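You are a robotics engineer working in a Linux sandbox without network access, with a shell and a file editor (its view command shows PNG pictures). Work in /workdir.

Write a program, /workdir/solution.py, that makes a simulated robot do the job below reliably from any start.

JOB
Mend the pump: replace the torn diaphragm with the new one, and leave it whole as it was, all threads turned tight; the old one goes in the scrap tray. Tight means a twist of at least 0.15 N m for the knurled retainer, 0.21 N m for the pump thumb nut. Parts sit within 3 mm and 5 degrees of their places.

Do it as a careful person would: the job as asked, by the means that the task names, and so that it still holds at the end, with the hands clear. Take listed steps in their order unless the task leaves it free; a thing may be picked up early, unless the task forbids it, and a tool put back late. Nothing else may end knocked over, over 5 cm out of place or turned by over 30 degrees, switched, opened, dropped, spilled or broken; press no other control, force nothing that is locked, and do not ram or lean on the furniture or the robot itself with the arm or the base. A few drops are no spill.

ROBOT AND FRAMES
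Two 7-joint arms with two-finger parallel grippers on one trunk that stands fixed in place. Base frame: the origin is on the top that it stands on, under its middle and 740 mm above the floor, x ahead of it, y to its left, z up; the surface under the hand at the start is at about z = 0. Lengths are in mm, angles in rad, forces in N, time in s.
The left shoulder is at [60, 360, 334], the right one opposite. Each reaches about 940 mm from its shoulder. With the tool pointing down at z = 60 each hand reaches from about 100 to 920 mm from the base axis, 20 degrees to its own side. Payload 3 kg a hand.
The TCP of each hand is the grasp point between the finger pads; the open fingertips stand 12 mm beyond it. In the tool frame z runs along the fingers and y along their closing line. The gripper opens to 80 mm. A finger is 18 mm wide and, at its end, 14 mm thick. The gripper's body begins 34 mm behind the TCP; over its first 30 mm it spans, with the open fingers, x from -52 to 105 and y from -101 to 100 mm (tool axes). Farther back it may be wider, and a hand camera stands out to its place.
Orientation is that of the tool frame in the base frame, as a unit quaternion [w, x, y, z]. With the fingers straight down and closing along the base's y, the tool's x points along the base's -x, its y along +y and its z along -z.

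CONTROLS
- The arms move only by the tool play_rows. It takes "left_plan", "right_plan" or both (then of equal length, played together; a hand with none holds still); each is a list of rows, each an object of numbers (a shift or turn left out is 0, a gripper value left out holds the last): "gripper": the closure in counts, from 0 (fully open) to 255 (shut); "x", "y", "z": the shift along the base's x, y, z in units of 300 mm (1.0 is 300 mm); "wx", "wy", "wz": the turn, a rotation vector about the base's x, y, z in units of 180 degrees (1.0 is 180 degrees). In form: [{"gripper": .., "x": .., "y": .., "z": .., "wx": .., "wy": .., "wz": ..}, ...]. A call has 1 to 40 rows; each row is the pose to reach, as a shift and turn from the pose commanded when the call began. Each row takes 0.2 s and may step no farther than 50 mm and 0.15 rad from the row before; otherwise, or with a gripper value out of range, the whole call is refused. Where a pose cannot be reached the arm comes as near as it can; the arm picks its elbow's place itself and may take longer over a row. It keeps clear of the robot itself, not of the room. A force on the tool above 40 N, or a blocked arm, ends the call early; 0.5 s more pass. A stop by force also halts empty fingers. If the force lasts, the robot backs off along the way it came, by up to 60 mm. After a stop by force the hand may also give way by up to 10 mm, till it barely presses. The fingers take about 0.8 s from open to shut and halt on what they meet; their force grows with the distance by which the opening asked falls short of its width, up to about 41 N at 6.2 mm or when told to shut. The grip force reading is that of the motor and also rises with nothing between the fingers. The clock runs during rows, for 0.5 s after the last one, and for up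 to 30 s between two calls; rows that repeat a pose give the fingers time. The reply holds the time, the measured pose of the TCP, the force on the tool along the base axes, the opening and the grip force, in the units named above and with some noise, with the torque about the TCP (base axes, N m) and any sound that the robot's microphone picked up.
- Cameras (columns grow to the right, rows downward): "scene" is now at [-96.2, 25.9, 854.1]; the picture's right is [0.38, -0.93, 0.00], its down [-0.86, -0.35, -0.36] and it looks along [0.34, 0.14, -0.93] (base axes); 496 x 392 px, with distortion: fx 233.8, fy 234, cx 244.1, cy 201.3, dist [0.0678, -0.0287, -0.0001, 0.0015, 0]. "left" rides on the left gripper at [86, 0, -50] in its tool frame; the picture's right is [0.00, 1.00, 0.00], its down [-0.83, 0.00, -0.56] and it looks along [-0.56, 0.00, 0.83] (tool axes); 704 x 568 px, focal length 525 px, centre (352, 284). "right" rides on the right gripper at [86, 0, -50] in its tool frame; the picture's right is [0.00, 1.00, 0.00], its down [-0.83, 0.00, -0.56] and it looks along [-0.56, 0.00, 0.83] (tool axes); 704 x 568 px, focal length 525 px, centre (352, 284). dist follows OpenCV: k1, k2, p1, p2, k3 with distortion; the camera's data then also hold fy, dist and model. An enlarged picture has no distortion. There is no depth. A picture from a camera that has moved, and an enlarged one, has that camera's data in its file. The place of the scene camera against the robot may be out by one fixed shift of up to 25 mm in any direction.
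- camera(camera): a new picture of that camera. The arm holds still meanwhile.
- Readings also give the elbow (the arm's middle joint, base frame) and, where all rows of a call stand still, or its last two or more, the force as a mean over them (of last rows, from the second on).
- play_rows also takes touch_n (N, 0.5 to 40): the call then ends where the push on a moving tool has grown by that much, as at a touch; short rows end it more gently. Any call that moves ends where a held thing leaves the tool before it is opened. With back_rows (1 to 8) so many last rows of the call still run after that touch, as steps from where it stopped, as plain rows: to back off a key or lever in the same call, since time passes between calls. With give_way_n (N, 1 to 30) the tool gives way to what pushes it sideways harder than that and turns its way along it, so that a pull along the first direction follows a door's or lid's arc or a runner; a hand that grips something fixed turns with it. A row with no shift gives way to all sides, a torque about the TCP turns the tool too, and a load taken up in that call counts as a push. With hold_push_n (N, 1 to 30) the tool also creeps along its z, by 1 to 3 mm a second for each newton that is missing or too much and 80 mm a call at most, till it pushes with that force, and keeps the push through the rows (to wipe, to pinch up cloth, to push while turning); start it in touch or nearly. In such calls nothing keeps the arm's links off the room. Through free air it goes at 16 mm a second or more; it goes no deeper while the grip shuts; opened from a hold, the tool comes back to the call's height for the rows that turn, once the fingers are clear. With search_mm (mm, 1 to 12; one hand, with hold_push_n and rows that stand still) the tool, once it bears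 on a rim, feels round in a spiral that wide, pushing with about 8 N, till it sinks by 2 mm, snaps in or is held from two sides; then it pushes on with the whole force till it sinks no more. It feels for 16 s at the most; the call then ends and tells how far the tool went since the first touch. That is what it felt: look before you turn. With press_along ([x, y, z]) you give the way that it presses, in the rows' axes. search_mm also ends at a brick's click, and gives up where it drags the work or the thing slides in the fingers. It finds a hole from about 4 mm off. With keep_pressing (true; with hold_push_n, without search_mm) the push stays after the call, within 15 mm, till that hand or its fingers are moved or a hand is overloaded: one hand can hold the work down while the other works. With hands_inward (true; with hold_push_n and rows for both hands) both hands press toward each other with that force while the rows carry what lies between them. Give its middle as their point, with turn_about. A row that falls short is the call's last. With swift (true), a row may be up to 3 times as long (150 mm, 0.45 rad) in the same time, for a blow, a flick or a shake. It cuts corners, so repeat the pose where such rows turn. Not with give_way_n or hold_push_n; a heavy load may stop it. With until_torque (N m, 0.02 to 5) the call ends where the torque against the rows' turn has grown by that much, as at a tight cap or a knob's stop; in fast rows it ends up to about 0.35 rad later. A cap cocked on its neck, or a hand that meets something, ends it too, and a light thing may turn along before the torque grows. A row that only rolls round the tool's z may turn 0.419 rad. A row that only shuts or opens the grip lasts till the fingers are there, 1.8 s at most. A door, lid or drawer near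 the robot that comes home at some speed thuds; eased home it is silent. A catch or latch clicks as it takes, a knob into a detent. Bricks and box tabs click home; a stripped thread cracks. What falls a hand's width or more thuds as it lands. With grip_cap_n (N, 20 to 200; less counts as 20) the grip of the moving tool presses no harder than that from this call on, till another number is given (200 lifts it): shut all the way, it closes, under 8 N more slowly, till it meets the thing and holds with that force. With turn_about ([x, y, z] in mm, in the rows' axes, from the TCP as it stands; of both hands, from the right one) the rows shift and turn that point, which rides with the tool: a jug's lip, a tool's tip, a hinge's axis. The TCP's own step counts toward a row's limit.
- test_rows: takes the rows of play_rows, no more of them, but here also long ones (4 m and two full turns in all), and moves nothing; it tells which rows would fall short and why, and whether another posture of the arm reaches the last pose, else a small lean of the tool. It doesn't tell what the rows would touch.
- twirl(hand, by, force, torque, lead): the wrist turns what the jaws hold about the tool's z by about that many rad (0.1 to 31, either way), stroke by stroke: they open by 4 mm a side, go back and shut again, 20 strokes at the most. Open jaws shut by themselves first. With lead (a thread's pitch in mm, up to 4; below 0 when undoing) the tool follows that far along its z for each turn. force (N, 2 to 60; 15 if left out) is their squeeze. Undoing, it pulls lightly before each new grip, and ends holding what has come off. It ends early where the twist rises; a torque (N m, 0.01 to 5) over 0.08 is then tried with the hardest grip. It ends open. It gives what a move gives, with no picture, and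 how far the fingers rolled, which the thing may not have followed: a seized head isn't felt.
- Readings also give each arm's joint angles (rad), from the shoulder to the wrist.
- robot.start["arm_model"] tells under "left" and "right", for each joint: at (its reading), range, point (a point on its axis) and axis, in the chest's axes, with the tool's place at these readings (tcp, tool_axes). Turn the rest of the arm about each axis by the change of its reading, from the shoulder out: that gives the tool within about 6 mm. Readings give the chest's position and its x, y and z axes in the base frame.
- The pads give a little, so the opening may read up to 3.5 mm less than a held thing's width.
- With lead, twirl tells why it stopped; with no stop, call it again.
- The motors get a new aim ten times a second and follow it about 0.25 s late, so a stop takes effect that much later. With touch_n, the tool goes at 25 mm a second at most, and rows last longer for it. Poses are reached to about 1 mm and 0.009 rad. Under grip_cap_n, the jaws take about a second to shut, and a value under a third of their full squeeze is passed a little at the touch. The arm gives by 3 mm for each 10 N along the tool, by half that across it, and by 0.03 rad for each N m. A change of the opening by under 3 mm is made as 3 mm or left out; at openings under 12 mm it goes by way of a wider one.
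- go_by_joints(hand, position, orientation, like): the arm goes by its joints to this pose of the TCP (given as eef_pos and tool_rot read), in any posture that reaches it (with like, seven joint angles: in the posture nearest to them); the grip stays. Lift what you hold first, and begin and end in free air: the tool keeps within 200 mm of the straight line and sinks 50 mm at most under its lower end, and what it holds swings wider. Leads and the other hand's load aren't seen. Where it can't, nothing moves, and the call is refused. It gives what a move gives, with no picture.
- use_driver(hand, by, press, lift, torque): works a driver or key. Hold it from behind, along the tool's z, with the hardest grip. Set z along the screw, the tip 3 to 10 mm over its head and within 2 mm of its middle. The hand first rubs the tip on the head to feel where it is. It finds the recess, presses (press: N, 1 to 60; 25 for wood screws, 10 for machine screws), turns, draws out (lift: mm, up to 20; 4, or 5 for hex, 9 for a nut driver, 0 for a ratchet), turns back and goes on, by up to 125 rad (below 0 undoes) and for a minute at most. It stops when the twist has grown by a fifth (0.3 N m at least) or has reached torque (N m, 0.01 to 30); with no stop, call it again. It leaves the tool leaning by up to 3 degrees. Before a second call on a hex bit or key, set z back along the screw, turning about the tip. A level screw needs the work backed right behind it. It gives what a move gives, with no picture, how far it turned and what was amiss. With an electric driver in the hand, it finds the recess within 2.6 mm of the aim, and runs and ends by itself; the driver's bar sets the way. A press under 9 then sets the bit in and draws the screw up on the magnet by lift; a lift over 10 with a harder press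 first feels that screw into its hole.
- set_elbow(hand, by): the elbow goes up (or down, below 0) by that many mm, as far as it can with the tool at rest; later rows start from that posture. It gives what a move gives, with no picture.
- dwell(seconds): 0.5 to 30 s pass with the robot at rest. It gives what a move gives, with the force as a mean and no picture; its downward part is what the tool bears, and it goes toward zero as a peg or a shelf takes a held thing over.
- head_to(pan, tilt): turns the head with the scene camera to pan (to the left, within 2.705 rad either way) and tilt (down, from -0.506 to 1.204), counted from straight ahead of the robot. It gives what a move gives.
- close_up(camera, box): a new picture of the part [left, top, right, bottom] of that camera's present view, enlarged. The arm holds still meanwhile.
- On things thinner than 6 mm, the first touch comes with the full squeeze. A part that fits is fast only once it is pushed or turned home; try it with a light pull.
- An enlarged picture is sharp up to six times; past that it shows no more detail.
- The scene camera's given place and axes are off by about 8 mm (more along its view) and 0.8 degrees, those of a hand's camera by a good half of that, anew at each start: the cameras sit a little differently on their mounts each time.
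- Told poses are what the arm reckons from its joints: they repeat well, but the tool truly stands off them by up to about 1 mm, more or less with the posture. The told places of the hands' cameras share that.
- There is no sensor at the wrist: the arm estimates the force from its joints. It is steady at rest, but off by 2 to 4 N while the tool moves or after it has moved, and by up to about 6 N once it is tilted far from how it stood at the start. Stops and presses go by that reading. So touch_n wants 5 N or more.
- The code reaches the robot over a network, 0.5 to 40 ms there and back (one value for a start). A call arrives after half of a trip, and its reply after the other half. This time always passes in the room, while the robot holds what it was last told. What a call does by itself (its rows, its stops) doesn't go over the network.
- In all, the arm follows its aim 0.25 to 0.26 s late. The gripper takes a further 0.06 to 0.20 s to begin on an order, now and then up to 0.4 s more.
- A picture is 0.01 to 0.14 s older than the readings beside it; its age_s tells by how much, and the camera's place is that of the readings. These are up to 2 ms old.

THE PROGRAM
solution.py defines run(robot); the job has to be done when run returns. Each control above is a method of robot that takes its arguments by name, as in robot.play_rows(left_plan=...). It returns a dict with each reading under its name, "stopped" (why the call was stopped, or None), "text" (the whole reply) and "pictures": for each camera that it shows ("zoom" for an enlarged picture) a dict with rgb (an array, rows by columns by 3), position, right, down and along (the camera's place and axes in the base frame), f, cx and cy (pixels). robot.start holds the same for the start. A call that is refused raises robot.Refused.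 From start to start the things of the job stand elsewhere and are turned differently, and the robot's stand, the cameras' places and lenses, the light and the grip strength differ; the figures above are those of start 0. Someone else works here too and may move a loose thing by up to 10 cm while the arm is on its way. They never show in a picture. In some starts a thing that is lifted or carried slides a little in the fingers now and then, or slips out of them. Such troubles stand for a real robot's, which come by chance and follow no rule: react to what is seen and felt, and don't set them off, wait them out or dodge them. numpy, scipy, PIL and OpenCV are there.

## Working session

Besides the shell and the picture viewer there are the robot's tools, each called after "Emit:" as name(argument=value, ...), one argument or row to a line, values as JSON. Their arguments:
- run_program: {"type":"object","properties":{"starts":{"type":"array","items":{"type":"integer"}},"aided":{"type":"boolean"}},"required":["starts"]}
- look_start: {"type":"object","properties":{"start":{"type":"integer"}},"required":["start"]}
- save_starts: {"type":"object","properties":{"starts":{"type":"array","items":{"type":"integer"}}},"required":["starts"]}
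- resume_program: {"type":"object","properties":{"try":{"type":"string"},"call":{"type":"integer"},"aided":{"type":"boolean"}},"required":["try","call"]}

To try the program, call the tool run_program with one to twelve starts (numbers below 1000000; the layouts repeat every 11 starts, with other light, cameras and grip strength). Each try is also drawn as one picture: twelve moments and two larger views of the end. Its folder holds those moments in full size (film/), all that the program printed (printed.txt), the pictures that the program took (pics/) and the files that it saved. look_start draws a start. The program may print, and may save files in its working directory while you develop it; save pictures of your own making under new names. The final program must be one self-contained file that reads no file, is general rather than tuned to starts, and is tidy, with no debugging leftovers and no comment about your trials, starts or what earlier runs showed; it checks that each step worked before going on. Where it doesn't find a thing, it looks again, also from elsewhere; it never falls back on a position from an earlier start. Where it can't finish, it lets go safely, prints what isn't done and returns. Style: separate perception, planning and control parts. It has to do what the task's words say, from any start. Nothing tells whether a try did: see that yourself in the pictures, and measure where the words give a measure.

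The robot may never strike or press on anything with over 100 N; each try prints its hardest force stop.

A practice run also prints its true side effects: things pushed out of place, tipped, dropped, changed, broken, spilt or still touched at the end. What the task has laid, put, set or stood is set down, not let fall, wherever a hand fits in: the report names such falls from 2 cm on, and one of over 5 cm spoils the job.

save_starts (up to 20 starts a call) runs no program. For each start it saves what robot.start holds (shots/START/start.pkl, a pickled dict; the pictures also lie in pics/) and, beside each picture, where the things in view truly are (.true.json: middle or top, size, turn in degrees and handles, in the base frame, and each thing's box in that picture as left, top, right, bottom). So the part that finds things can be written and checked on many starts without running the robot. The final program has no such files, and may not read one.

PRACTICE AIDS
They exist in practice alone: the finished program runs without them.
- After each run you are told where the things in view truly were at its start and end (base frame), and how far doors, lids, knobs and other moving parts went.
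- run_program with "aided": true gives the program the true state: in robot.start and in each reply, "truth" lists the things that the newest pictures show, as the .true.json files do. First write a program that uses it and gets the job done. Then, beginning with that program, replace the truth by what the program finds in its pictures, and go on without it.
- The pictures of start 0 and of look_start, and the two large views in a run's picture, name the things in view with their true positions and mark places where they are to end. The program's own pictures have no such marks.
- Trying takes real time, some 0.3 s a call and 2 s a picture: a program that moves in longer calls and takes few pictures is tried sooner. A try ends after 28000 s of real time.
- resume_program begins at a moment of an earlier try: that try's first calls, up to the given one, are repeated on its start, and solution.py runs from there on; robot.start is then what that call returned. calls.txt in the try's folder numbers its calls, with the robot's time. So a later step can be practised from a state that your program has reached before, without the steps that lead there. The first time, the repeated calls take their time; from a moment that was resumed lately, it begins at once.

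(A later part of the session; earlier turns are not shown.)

```bash
cd /workdir && wc -l src/*.py && cat src/a_geom.py src/b_parts.py
```

```text
  123 src/a_geom.py
  215 src/b_parts.py
  350 src/c_percept.py
  187 src/d_plan.py
  875 total
"""Replace the diaphragm of the pump and put the pump together again.

Lengths are in mm, angles in rad.  A pose is a 4 x 4 matrix, in the base frame unless said
otherwise.  The file runs from geometry and the parts' shapes through perception, planning and
control to the job itself.
"""
from dataclasses import dataclass

import cv2
import numpy as np
from scipy.spatial.transform import Rotation


class Trouble(Exception):
    """A step did not work."""


class Lost(Exception):
    """A thing was looked for everywhere and not found."""


# --------------------------------------------------------------------------------------------
# Geometry
# --------------------------------------------------------------------------------------------

def frame(position=(0, 0, 0), rotation=(0, 0, 0)):
    """The pose with this position and this rotation vector."""
    pose = np.eye(4)
    pose[:3, :3] = cv2.Rodrigues(np.array(rotation, float))[0]
    pose[:3, 3] = position
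    return pose


def level(xy, z=0.0, yaw=0.0):
    """The pose of a thing that stands level."""
    return frame((xy[0], xy[1], z), (0, 0, yaw))


def shifted(pose, shift):
    return frame(shift) @ pose


def raised(pose, by):
    return shifted(pose, (0, 0, by))


def turned(pose, by):
    return pose @ level((0, 0), 0, by)


def at_height(pose, z):
    return raised(pose, z - pose[2, 3])


def carry(pose, points):
    """Points given in a pose's own frame, in the frame that holds the pose."""
    return np.asarray(points, float) @ pose[:3, :3].T + pose[:3, 3]


def inverse(pose):
    return np.linalg.inv(pose)


def turn_between(start, end):
    """The rotation vector that takes one pose's axes to the other's."""
    return Rotation.from_matrix(end[:3, :3] @ start[:3, :3].T).as_rotvec()


def place_of(pose):
    return pose[:2, 3].copy()


def yaw_of(pose):
    return float(np.arctan2(pose[1, 0] - pose[0, 1], pose[0, 0] + pose[1, 1]))


def lean_of(pose):
    """The rotation vector, in a pose's own axes, that is left once its yaw is taken out."""
    return turn_between(np.eye(4), level((0, 0), 0, -yaw_of(pose)) @ pose)


def tilt_of(pose):
    return float(np.arccos(min(1.0, abs(pose[2, 2]))))


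def heading(yaw):
    return np.array([np.cos(yaw), np.sin(yaw)])


def bearing(vector):
    return float(np.arctan2(vector[1], vector[0]))


def distance(a, b):
    return float(np.linalg.norm(np.subtract(a, b)))


def wrapped(angle, around=0.0, period=2 * np.pi):
    """The equal angle that lies nearest to `around`."""
    return (angle - around + period / 2) % period - period / 2 + around


def lifted(outline, z):
    return np.c_[outline, np.full(len(outline), float(z))]


def box(x0, x1, y0, y1):
    return np.array([(x0, y0), (x1, y0), (x1, y1), (x0, y1)], float)


def circle(radius, x=0.0, y=0.0, corners=48):
    angles = np.linspace(0, 2 * np.pi, corners, endpoint=False)
    return np.c_[x + radius * np.cos(angles), y + radius * np.sin(angles)]


def rounded(length, width, radius, facets=3):
    """A rectangle whose corners are rounded in a few facets."""
    signs = ((1, 1), (-1, 1), (-1, -1), (1, -1))
    return np.array([np.multiply(sign, (length / 2 - radius, width / 2 - radius))
                     + radius * heading((quarter + facet / facets) * np.pi / 2)
                     for quarter, sign in enumerate(signs) for facet in range(facets + 1)])


# --------------------------------------------------------------------------------------------
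# The things of the job, each with its origin in the middle of its underside
# --------------------------------------------------------------------------------------------

@dataclass
class Solid:
    """An upright convex prism; without `edges` it only hides what lies behind it."""
    outline: np.ndarray
    foot: float
    top: float
    edges: bool = True

    def faces(self):
        sides = np.roll(self.outline, -1, 0) - self.outline
        normals = np.c_[sides[:, 1], -sides[:, 0], np.zeros(len(sides))]
        normals /= np.linalg.norm(normals, axis=1)[:, None]
        limits = np.r_[(normals[:, :2] * self.outline).sum(1), self.top, -self.foot]
        return np.vstack([normals, (0, 0, 1), (0, 0, -1)]), limits

    def corners(self):
        return np.vstack([lifted(self.outline, z) for z in (self.foot, self.top)])

    def gaps(self, points):
        """How far the points lie outside, at the least."""
        normals, limits = self.faces()
        return (points @ normals.T - limits).max(-1)

    def hides(self, points, eye):
        """Which points cannot be seen from the eye because this solid is in between."""
        normals, limits = self.faces()
        room = limits - 0.15 - points @ normals.T
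        speed = (eye - points) @ normals.T
        when = room / np.where(np.abs(speed) < 1e-9, 1e-9, speed)
        enters = np.where(speed < 0, when, 0).max(1)
        leaves = np.where(speed >= 0, when, 1).min(1)
        return enters < leaves


class Shape:
    """Solids, and flat outlines on them, sampled as points along their edges.

    The top of the first solid is the face by whose outline and colour the shape is known.
    """

    def __init__(self, solids, marks=()):
        self.solids, self.marks = list(solids), list(marks)
        lines = [(solid.outline, z) for solid in self.solids if solid.edges
                 for z in (solid.top, solid.foot)] + self.marks
        samples = [self._sample(outline, z) for outline, z in lines]
        self.points, self.tangents = (np.vstack(part) for part in zip(*samples))
        self.top = self.solids[0].top
        rim = samples[0][0]
        self.face = (0.8 * rim + 0.2 * rim.mean(0))[::max(1, len(rim) // 24)]

    @staticmethod
    def _sample(outline, z, spacing=2.0):
        sides = np.roll(outline, -1, 0) - outline
        lengths = np.linalg.norm(sides, axis=1)
        count = int(np.clip(lengths.sum() / spacing, 20, 160))
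        along = (np.arange(count) + 0.5) * lengths.sum() / count
        side = np.searchsorted(np.cumsum(lengths), along)
        tangents = sides[side] / lengths[side, None]
        points = outline[side] + tangents * (along - (np.cumsum(lengths) - lengths)[side])[:, None]
        return lifted(points, z), lifted(tangents, 0.0)

    @staticmethod
    def joined(members):
        """One shape from several, each given with its shift and whether its edges count."""
        solids = [Solid(s.outline + shift[:2], s.foot + shift[2], s.top + shift[2], s.edges and edges)
                  for shape, shift, edges in members for s in shape.solids]
        marks = [(outline + shift[:2], z + shift[2])
                 for shape, shift, edges in members if edges for outline, z in shape.marks]
        return Shape(solids, marks)

    def shown(self, points, eye):
        return ~np.any([solid.hides(points, eye) for solid in self.solids], axis=0)

    def gaps(self, points):
        return np.min([solid.gaps(points) for solid in self.solids], axis=0)


# Colours as ranges of log(red / green) and log(green / blue), counted from those of the table.
TABLE = ((-0.10, -0.16), (0.10, 0.16))
GREY = ((-0.40, -0.55), (-0.09, -0.12))
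BEIGE = ((-0.30, -0.32), (-0.07, 0.00))
BROWN = ((-0.17, -0.30), (0.20, 0.15))
BLUE = ((-3.0, -3.0), (-0.20, -0.46))
GREEN = ((-3.0, -0.20), (-0.40, 3.0))
RED = ((0.25, -3.0), (3.0, 0.10))

STUD_X, STUD_TOP, SCREW_TOP = 44.0, 142.0, 90.0
TRAY_FLOOR, SPARE_HEIGHT = 4.0, 20.0
FINGERTIP = 12.0


@dataclass(eq=False)
class Thing:
    """`period` is the turn after which it looks the same: 0 if it is round."""
    name: str
    shape: Shape
    colour: tuple
    period: float
    pose: np.ndarray = None


@dataclass
class Thread:
    """`sweep` is the turn that the hand has room for, `torque` what counts as tight (N m)."""
    pitch: float
    turns: float
    sweep: float
    torque: float


@dataclass(eq=False)
class Part(Thing):
    """A part of the pump.

    `seat` is its pose on the pump, turned as the hand has to hold it; `pin` is the height of
    the stud or screw that it goes over; `grip` is the TCP's height over its underside, and
    `lowest` the least height of the TCP at which the hand clears the pump.
    """
    width: float = 0.0
    grip: float = 0.0
    seat: np.ndarray = None
    pin: float = STUD_TOP
    lowest: float = 99.0
    thread: Thread = None
    spot: np.ndarray = None


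def plate(width, height, marks=()):
    holes = [circle(4.5, x) for x in (-STUD_X, STUD_X)]
    return Shape([Solid(rounded(112, width, 12), 0, height)],
                 [(outline, height) for outline in holes + list(marks)])


def ring(radius, bore, foot, top):
    return Shape([Solid(circle(radius), foot, top)], [(circle(bore), top)])


def make_nut(x):
    return Part("thumb nut", ring(14.2, 4.2, 3.5, 17), GREY, 0, width=28, grip=15,
                seat=level((x, 0), 131, 1.5), thread=Thread(1.25, 6.4, 3.0, 0.21))


def make_plates():
    """The plates from the top one down."""
    head = plate(50, 20)
    barbs = [box(x - 3.3, x + 3.3, -45, -31) for x in (-17.5, 17.5)]
    head = Shape(head.solids + [Solid(box(-23, 23, -45, -25), 5, 9.5, False)],
                 head.marks + [(barb, 10) for barb in barbs])
    gasket = plate(56, 4, [circle(12, x) for x in (-17, 17)])
    valve = plate(48, 9, [circle(8, x) for x in (-17, 17)])
    chamber = plate(56, 16, [circle(19)])
    return [Part("pump head", head, BLUE, 2 * np.pi, width=50, grip=14, seat=level((0, 0), 111)),
            Part("head gasket", gasket, GREEN, np.pi, width=55, grip=5, seat=level((0, 0), 107)),
            Part("valve plate", valve, BEIGE, np.pi, width=48, grip=13.3, seat=level((0, 0), 98)),
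            Part("chamber plate", chamber, GREY, np.pi, width=56, grip=17, seat=level((0, 0), 82))]


def make_retainer():
    return Part("retainer", ring(13.15, 3.2, 0, 13), GREY, 0, width=26, grip=13,
                seat=level((0, 0), 82, 0.75), pin=SCREW_TOP, thread=Thread(0.8, 6.2, 1.5, 0.15))


def make_diaphragm(name, colour):
    return Part(name, ring(26, 3.6, 0, 4), colour, 0, width=50.5, grip=7,
                seat=level((0, 0), 78, 0.62), pin=SCREW_TOP, lowest=85)


def make_tray():
    return Thing("scrap tray", Shape([Solid(rounded(130, 130, 10), 0, 35)]), RED, np.pi / 2)


class Pump(Thing):
    """The pump's body with the parts that are on it; x points from the stack to the motor."""
    BASE = box(-65, 155, -55, 55)
    TAIL = np.array([-65.0, 0.0, 0.0])
    MOTOR_GRIP, MOTOR_WIDTH = level((125, 0), 38), 54.6
    BODY = Shape([Solid(BASE, 0, 6),
                  Solid(box(-58, 58, -32, 32), 6, 66, False),
                  Solid(box(58, 146, -27, 27), 12, 65, False),
                  Solid(circle(22), 66, 78),
                  Solid(circle(2.5, corners=12), 78, SCREW_TOP, False)]
                 + [Solid(circle(4, x, corners=12), 66, STUD_TOP - 1, False)
                    for x in (-STUD_X, STUD_X)],
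                 [(circle(3.15, x), STUD_TOP) for x in (-STUD_X, STUD_X)])

    def __init__(self, parts):
        super().__init__("pump", self.BODY, GREY, 2 * np.pi)
        self.parts = list(parts)
        self._rebuild()

    def add(self, part):
        self.parts.append(part)
        self._rebuild()

    def remove(self, part):
        self.parts.remove(part)
        self._rebuild()

    def seat_of(self, part):
        return self.pose @ part.seat

    def _rebuild(self):
        plates = sorted((p for p in self.parts if p.period), key=lambda p: -p.seat[2, 3])
        rings = [part for part in self.parts if not part.period]
        self.colour = plates[0].colour if plates else (BLUE[0], GREY[1])
        members = [(part.shape, part.seat[:3, 3], part is plates[0]) for part in plates]
        members.append((self.BODY, np.zeros(3), True))
        members += [(part.shape, part.seat[:3, 3], True) for part in rings]
        self.shape = Shape.joined(members)
```

```bash
cd /workdir && cat src/c_percept.py
```

```text
# --------------------------------------------------------------------------------------------
# Perception
#
# Things are found by fitting their edges to a picture of a hand camera.  A hand's frame has its
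# origin at the TCP, z from the fingertips toward the wrist and x toward the camera.
# --------------------------------------------------------------------------------------------

def chroma(rgb):
    logs = np.log(rgb + 4)
    return logs[..., :2] - logs[..., 1:]


class Eye:
    """A hand camera.  `mount` is how it sits against its told place, good to `error` mm."""

    def __init__(self):
        self.mount, self.error = np.eye(4), 5.0
        self.table = None

    def learn_table(self, views):
        """Take the commonest warm colour in the pictures for that of the table."""
        colours = np.vstack([chroma(view.rgb[::4, ::4]).reshape(-1, 2) for view in views])
        colours = colours[(colours > (0.05, 0.1)).all(1)]
        self.table = np.median(colours, 0)
        for _ in range(3):
            self.table = np.median(colours[(np.abs(colours - self.table) < (0.06, 0.1)).all(1)], 0)

    def has(self, colour, rgb):
        relative = chroma(rgb) - self.table
        return ((relative > colour[0]) & (relative < colour[1])).all(-1)


class View:
    """One picture of a hand camera, with the hand's pose and opening at that time."""

    def __init__(self, picture, eye, hand, opening):
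        self.eye, self.hand = eye, hand
        self.rgb = cv2.GaussianBlur(np.asarray(picture["rgb"], np.float32), (0, 0), 0.9)
        self.focal = picture["f"]
        self.centre = np.array([picture["cx"], picture["cy"]]) - 0.5
        axes = np.c_[picture["right"], picture["down"], picture["along"]]
        self.told = frame(picture["position"], Rotation.from_matrix(axes).as_rotvec())
        self.open = np.zeros(self.rgb.shape[:2], np.uint8)
        self.open[3:-3, 3:-3] = 1
        slack = eye.error
        finger = lifted(box(-9 - slack, 9 + slack, -1 - slack, 15 + slack), 0) + (0, opening / 2, 0)
        finger = np.vstack([finger + (0, 0, -9.5 - slack), finger + (0, 0, 25)])
        for side in (1, -1):
            self.paint(self.open, carry(hand, finger * (1, side, 1)), 0)

    @property
    def camera(self):
        return self.told @ self.eye.mount

    def paint(self, image, points, value, grown=0):
        """Fill the outline of a convex body's corners in an image."""
        hull = cv2.convexHull(self.project(points).round().astype(np.int32))
        cv2.fillConvexPoly(image, hull, value)
        cv2.polylines(image, [hull], True, value, 2 * grown + 1)

    def cover(self, shape, pose):
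        """Leave out what a shape hides."""
        for solid in shape.solids:
            self.paint(self.open, carry(pose, solid.corners()), 0, grown=6)

    def project(self, points, camera=None):
        local = carry(inverse(self.camera if camera is None else camera), points)
        return self.centre + self.focal * local[..., :2] / np.maximum(local[..., 2:], 1.0)

    @staticmethod
    def sample(image, pixels):
        grid = np.atleast_2d(pixels[..., 0]), np.atleast_2d(pixels[..., 1])
        values = cv2.remap(image, *(g.astype(np.float32) for g in grid), cv2.INTER_LINEAR)
        return values.reshape(pixels.shape[:-1] + image.shape[2:])

    def shows(self, pixels):
        return self.sample(self.open, pixels) > 0

    def pixels_per_mm(self, point):
        return self.focal / distance(point, self.camera[:3, 3])

    def visible(self, shape, pose, points):
        """Which of a shape's points this picture can show."""
        eye = carry(inverse(pose), self.camera[:3, 3])
        return shape.shown(points, eye) & self.shows(self.project(carry(pose, points)))

    def coloured(self, thing, pose):
        """The share of a thing's face that has its colour."""
        face = thing.shape.face
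        seen = self.visible(thing.shape, pose, face)
        colours = self.sample(self.rgb, self.project(carry(pose, face)))[seen]
        return float(self.eye.has(thing.colour, colours).mean()) if seen.any() else 0.0


@dataclass
class Match:
    """Edge points of a shape, each with the line in a picture on which it was found."""
    view: View
    points: np.ndarray
    normals: np.ndarray
    offsets: np.ndarray
    expected: int

    def errors(self, pose, mount):
        pixels = self.view.project(carry(pose, self.points), self.view.told @ mount)
        return (pixels * self.normals).sum(1) - self.offsets


@dataclass
class Sighting:
    """Where a shape was seen; `support` is the share of its edges that the picture bears out."""
    pose: np.ndarray
    support: float
    match: Match


def match_edges(view, shape, pose, reach):
    """Look across each edge of the shape, up to `reach` pixels, for an edge in the picture."""
    seen = view.visible(shape, pose, shape.points)
    points, tangents = shape.points[seen], shape.tangents[seen]
    if len(points) < 12:
        return Match(view, np.zeros((0, 3)), np.zeros((0, 2)), np.zeros(0), 1)
    pixels = view.project(carry(pose, points))
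    along = view.project(carry(pose, points + 0.1 * tangents)) - pixels
    along /= np.linalg.norm(along, axis=1)[:, None] + 1e-9
    normals = np.c_[along[:, 1], -along[:, 0]]
    steps = np.arange(-np.ceil(reach) - 1.5, np.ceil(reach) + 1.6, 0.5)
    line = pixels[:, None] + steps[None, :, None] * normals[:, None]
    profile = np.mean([view.sample(view.rgb, line + k * along[:, None])
                       for k in (-2, -1, 0, 1, 2)], 0)
    profile /= profile.mean(1, keepdims=True) + 16
    slope = np.linalg.norm(profile[:, 2:] - profile[:, :-2], axis=2)
    before, here, after, steps = slope[:, :-2], slope[:, 1:-1], slope[:, 2:], steps[2:-2]
    peak = (here >= before) & (here > after) & (here > 0.035)
    worth = peak * np.sqrt(here) * np.exp(-(steps / reach) ** 2)
    rows, best = np.arange(len(points)), worth.argmax(1)
    before, here, after = before[rows, best], here[rows, best], after[rows, best]
    shift = steps[best] + 0.25 * (after - before) / np.maximum(2 * here - before - after, 1e-6)
    found = peak[rows, best] & view.shows(pixels + shift[:, None] * normals)
    offsets = (pixels * normals).sum(1) + shift
    return Match(view, points[found], normals[found], offsets[found], len(points))


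def adjust(errors, values, spread, tolerance):
    """Robust least squares for values that are about zero within `spread`; 0 holds one fixed."""
    spread = np.array(spread, float)
    basis = np.diag(spread)[spread > 0]
    x = values[spread > 0] / spread[spread > 0]
    for _ in range(3):
        now = errors(x @ basis)
        jacobian = np.array([errors((x + 1e-3 * e) @ basis) - now for e in np.eye(len(x))]).T / 1e-3
        weights = 0.1 / (1 + (now / tolerance) ** 2) ** 2
        x = x - np.linalg.solve(jacobian.T @ (weights[:, None] * jacobian) + np.eye(len(x)),
                                jacobian.T @ (weights * now) + x)
    return x @ basis


def fit(view, shape, guess, spread, slack):
    """Move a shape that lies within `slack` mm of its picture onto it.

    `spread` tells how far it may shift along, and turn about, its own axes.
    """
    scale = view.pixels_per_mm(carry(guess, (0, 0, shape.top)))
    tolerance = max(1.0, 0.25 * scale)
    change, pose = np.zeros(6), guess
    for reach in np.geomspace(max(2 * tolerance, slack * scale), 1.5 * tolerance, 5):
        match = match_edges(view, shape, pose, reach)
        if len(match.points) < 12:
            return Sighting(guess, 0.0, match)
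        change = adjust(lambda x: match.errors(guess @ frame(x[:3], x[3:]), view.eye.mount),
                        change, spread, reach / 2)
        pose = guess @ frame(change[:3], change[3:])
    near = np.abs(match.errors(pose, view.eye.mount)) < tolerance
    return Sighting(pose, near.sum() / match.expected, match)


def best_of(sightings):
    return max(filter(None, sightings), key=lambda sighting: sighting.support, default=None)


def credible(view, thing, sighting):
    if sighting.support >= 0.45 and view.coloured(thing, sighting.pose) >= 0.6:
        return sighting
    return None


def confirm(view, thing, guess, slack=2.5):
    """The thing if it stands level at about this pose, else None."""
    spread = (4, 4, 0.7 * view.eye.error, 0, 0, 0.06 if thing.period else 0)
    return credible(view, thing, fit(view, thing.shape, guess, spread, slack))


def plan_fields(view, thing, centre, half, cell):
    """Edge strength in eight directions, and the thing's colour, on a level square of cells."""
    ticks = np.arange(-half, half + 1) * cell
    x, y = np.meshgrid(centre[0] + ticks, centre[1] + ticks)
    pixels = view.project(np.dstack([x, y, np.full_like(x, centre[2])]))
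    blur = max(0.3, 0.4 * cell * view.pixels_per_mm(centre))
    plan = view.sample(cv2.GaussianBlur(view.rgb, (0, 0), blur), pixels)
    shown = cv2.erode(view.shows(pixels).astype(np.uint8), np.ones((3, 3)))
    dx, dy = (cv2.Sobel(np.log(plan + 16), cv2.CV_32F, *d, scale=0.125) for d in ((1, 0), (0, 1)))
    cos2, sin2 = (dx * dx - dy * dy).sum(2), 2 * (dx * dy).sum(2)
    strength = shown * np.hypot(cos2, sin2) / (np.hypot(cos2, sin2) + 0.06 ** 2)
    angle = np.arctan2(sin2, cos2) / 2
    edges = [cv2.GaussianBlur(strength * np.cos(angle - k * np.pi / 8) ** 8, (0, 0), 0.8)
             for k in range(8)]
    return edges, (shown * view.eye.has(thing.colour, plan)).astype(np.float32)


def template(view, shape, pose, whole):
    """Edge points as they fall on the plane of the shape's face, and their directions (0 to 7).

    Only the face's own edges keep their look when the shape is slid far.
    """
    eye = view.camera[:3, 3]
    chosen = (shape.shown(shape.points, carry(inverse(pose), eye)) if whole
              else shape.points[:, 2] == shape.top)
    chosen = np.flatnonzero(chosen)[::max(1, chosen.sum() // (140 if whole else 70))]
    rays = carry(pose, shape.points[chosen]) - eye
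    spots = eye[:2] + rays[:, :2] * (pose[2, 3] + shape.top - eye[2]) / rays[:, 2:]
    along = shape.tangents[chosen] @ pose[:3, :3].T
    directions = np.round(np.arctan2(along[:, 0], -along[:, 1]) * 8 / np.pi).astype(int) % 8
    return spots - place_of(pose), directions


def scan(view, thing, guess, radius, turns, whole, avoid=()):
    """Slide a thing over the picture at each of some turns; gives poses, the likeliest first."""
    shape, cell = thing.shape, 2.0 if thing.period and not whole else 1.25
    poses = [turned(guess, turn) for turn in turns]
    templates = [template(view, shape, pose, whole) for pose in poses]
    span = int(radius / cell)
    extent = max(np.abs(spots).max() for spots, _ in templates)
    margin = int(max(extent, np.linalg.norm(shape.face[:, :2], axis=1).max()) / cell) + 2
    edges, colour = plan_fields(view, thing, carry(guess, (0, 0, shape.top)), span + margin, cell)
    ticks = np.arange(-span, span + 1) * cell
    x, y = np.meshgrid(ticks, ticks)
    allowed = np.all([np.hypot(x + guess[0, 3] - p[0], y + guess[1, 3] - p[1]) > 12
                      for p in avoid], axis=0)

    def mean_over(fields, spots):
        corners = np.round(spots / cell).astype(int) + margin
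        return sum(field[j:j + len(x), i:i + len(x)]
                   for field, (i, j) in zip(fields, corners)) / len(spots)

    found = []
    for pose, (spots, directions) in zip(poses, templates):
        face = carry(pose, shape.face)[:, :2] - place_of(pose)
        score = allowed * mean_over([edges[d] for d in directions], spots)
        score *= 0.2 + mean_over([colour] * len(face), face)
        j, i = np.unravel_index(score.argmax(), score.shape)
        found.append((score[j, i], shifted(pose, (x[j, i], y[j, i], 0))))
    return [pose for _, pose in sorted(found, key=lambda entry: -entry[0])]


def seek_near(view, thing, guess, radius=12.0):
    """The thing if it stands level within `radius` of this pose and is turned alike."""
    turns = np.linspace(-0.07, 0.07, 5) if thing.period else [0.0]
    errors = (0, 4, -4) if view.eye.error > 2 else (0,)
    starts = [scan(view, thing, raised(guess, z), radius, turns, True)[0] for z in errors]
    sighting = best_of(confirm(view, thing, start) for start in [guess] + starts)
    if sighting:
        ray = carry(sighting.pose, (0, 0, thing.shape.top)) - view.camera[:3, 3]
        sighting.pose = shifted(sighting.pose, ray * (guess[2, 3] - sighting.pose[2, 3]) / ray[2])
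    return sighting


def seek(view, thing, guess, radius, avoid=()):
    """The thing if it stands level within `radius` of the guess and not at a place to avoid."""
    period = min(thing.period, np.pi)
    turns = np.arange(-period / 2, period / 2, 0.07) if period else [0.0]
    flips = (0, np.pi) if thing.period > np.pi else (0,)
    return best_of(seek_near(view, thing, turned(pose, flip))
                   for pose in scan(view, thing, guess, radius, turns, False, avoid)[:2]
                   for flip in flips)


def in_hand(view, plate, hold):
    """The pose of a held plate in the hand's frame, or None if it is not about as expected."""
    spread = (1.5, 0.7, 3, 0.01, 0.05, 0.01)
    sighting = best_of(credible(view, plate, fit(view, plate.shape, view.hand @ raised(hold, -slide),
                                                 spread, 2.0)) for slide in (0, 3, 6, 9))
    return inverse(view.hand) @ sighting.pose if sighting else None


def calibrate(sightings, thing, height):
    """Find how a camera sits from several views of a thing that stands level at a known height.

    Gives the thing's pose.
    """
    views = [sighting.match.view for sighting in sightings]
    matches = [sighting.match for sighting in sightings]
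    eye, guess = views[0].eye, at_height(sightings[0].pose, height)
    spread = (20, 20, 0, 0, 0, 0.1 if thing.period else 0, 3, 3, 9, 0.006, 0.006, 0.006)
    values, pose = np.zeros(12), guess
    for tolerance in (300, 10, 1.5, 1.0, 0.8):
        if tolerance <= 1:
            matches = [match_edges(view, thing.shape, pose, 2.5) for view in views]

        def errors(x):
            moved, mount = guess @ frame(x[:3], x[3:6]), frame(x[6:9], x[9:])
            return np.concatenate([match.errors(moved, mount) for match in matches])

        values = adjust(errors, values, spread, tolerance)
        pose, eye.mount = guess @ frame(values[:3], values[3:6]), frame(values[6:9], values[9:])
    eye.error = 0.8 if len(views) > 1 else 3.0
    return pose


def first_sight(view, thing, guess, radius):
    """Find a thing with a camera that may sit far off along its view, and make up for that."""
    sightings = []
    for depth in (24, -24, 12, -12, 0):
        view.eye.mount = frame((0, 0, depth))
        sightings.append(seek(view, thing, guess, radius))
    sighting = best_of(sightings)
    if sighting:
        sighting.pose = calibrate([sighting], thing, guess[2, 3])
    return sighting


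class Floor:
    """Where the table is bare, apart from some known things, which are given as (shape, pose).

    Whatever else stands on it, or is hidden, counts as `TALLEST` high.
    """
    TALLEST, CELL, CORNER = 280.0, 2.5, np.array([-100.0, -600.0])

    def __init__(self, views, known):
        cells = np.dstack(np.meshgrid(np.arange(400), np.arange(480))) * self.CELL + self.CORNER
        ground = np.dstack([cells, np.zeros(cells.shape[:2])])
        bare = np.max([view.sample(self._bare(view, known), view.project(ground))
                       for view in views], axis=0)
        bare = cv2.morphologyEx(bare, cv2.MORPH_OPEN, np.ones((5, 5)))
        inside, outside = (cv2.distanceTransform(m, cv2.DIST_L2, 5) for m in (bare, 1 - bare))
        self.map = self.CELL * (inside - outside)

    @staticmethod
    def _bare(view, known):
        bare = view.eye.has(TABLE, cv2.GaussianBlur(view.rgb, (0, 0), 1.5)).astype(np.uint8)
        for shape, pose in known:
            for solid in shape.solids:
                view.paint(bare, carry(pose, solid.corners()), 1, grown=12)
        return cv2.morphologyEx(bare, cv2.MORPH_CLOSE, np.ones((7, 7))) & view.open

    def gaps(self, points):
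        """How far each point is from everything unknown."""
        beside = View.sample(self.map, (points[..., :2] - self.CORNER) / self.CELL)
        return np.maximum(beside, points[..., 2] - self.TALLEST)
```

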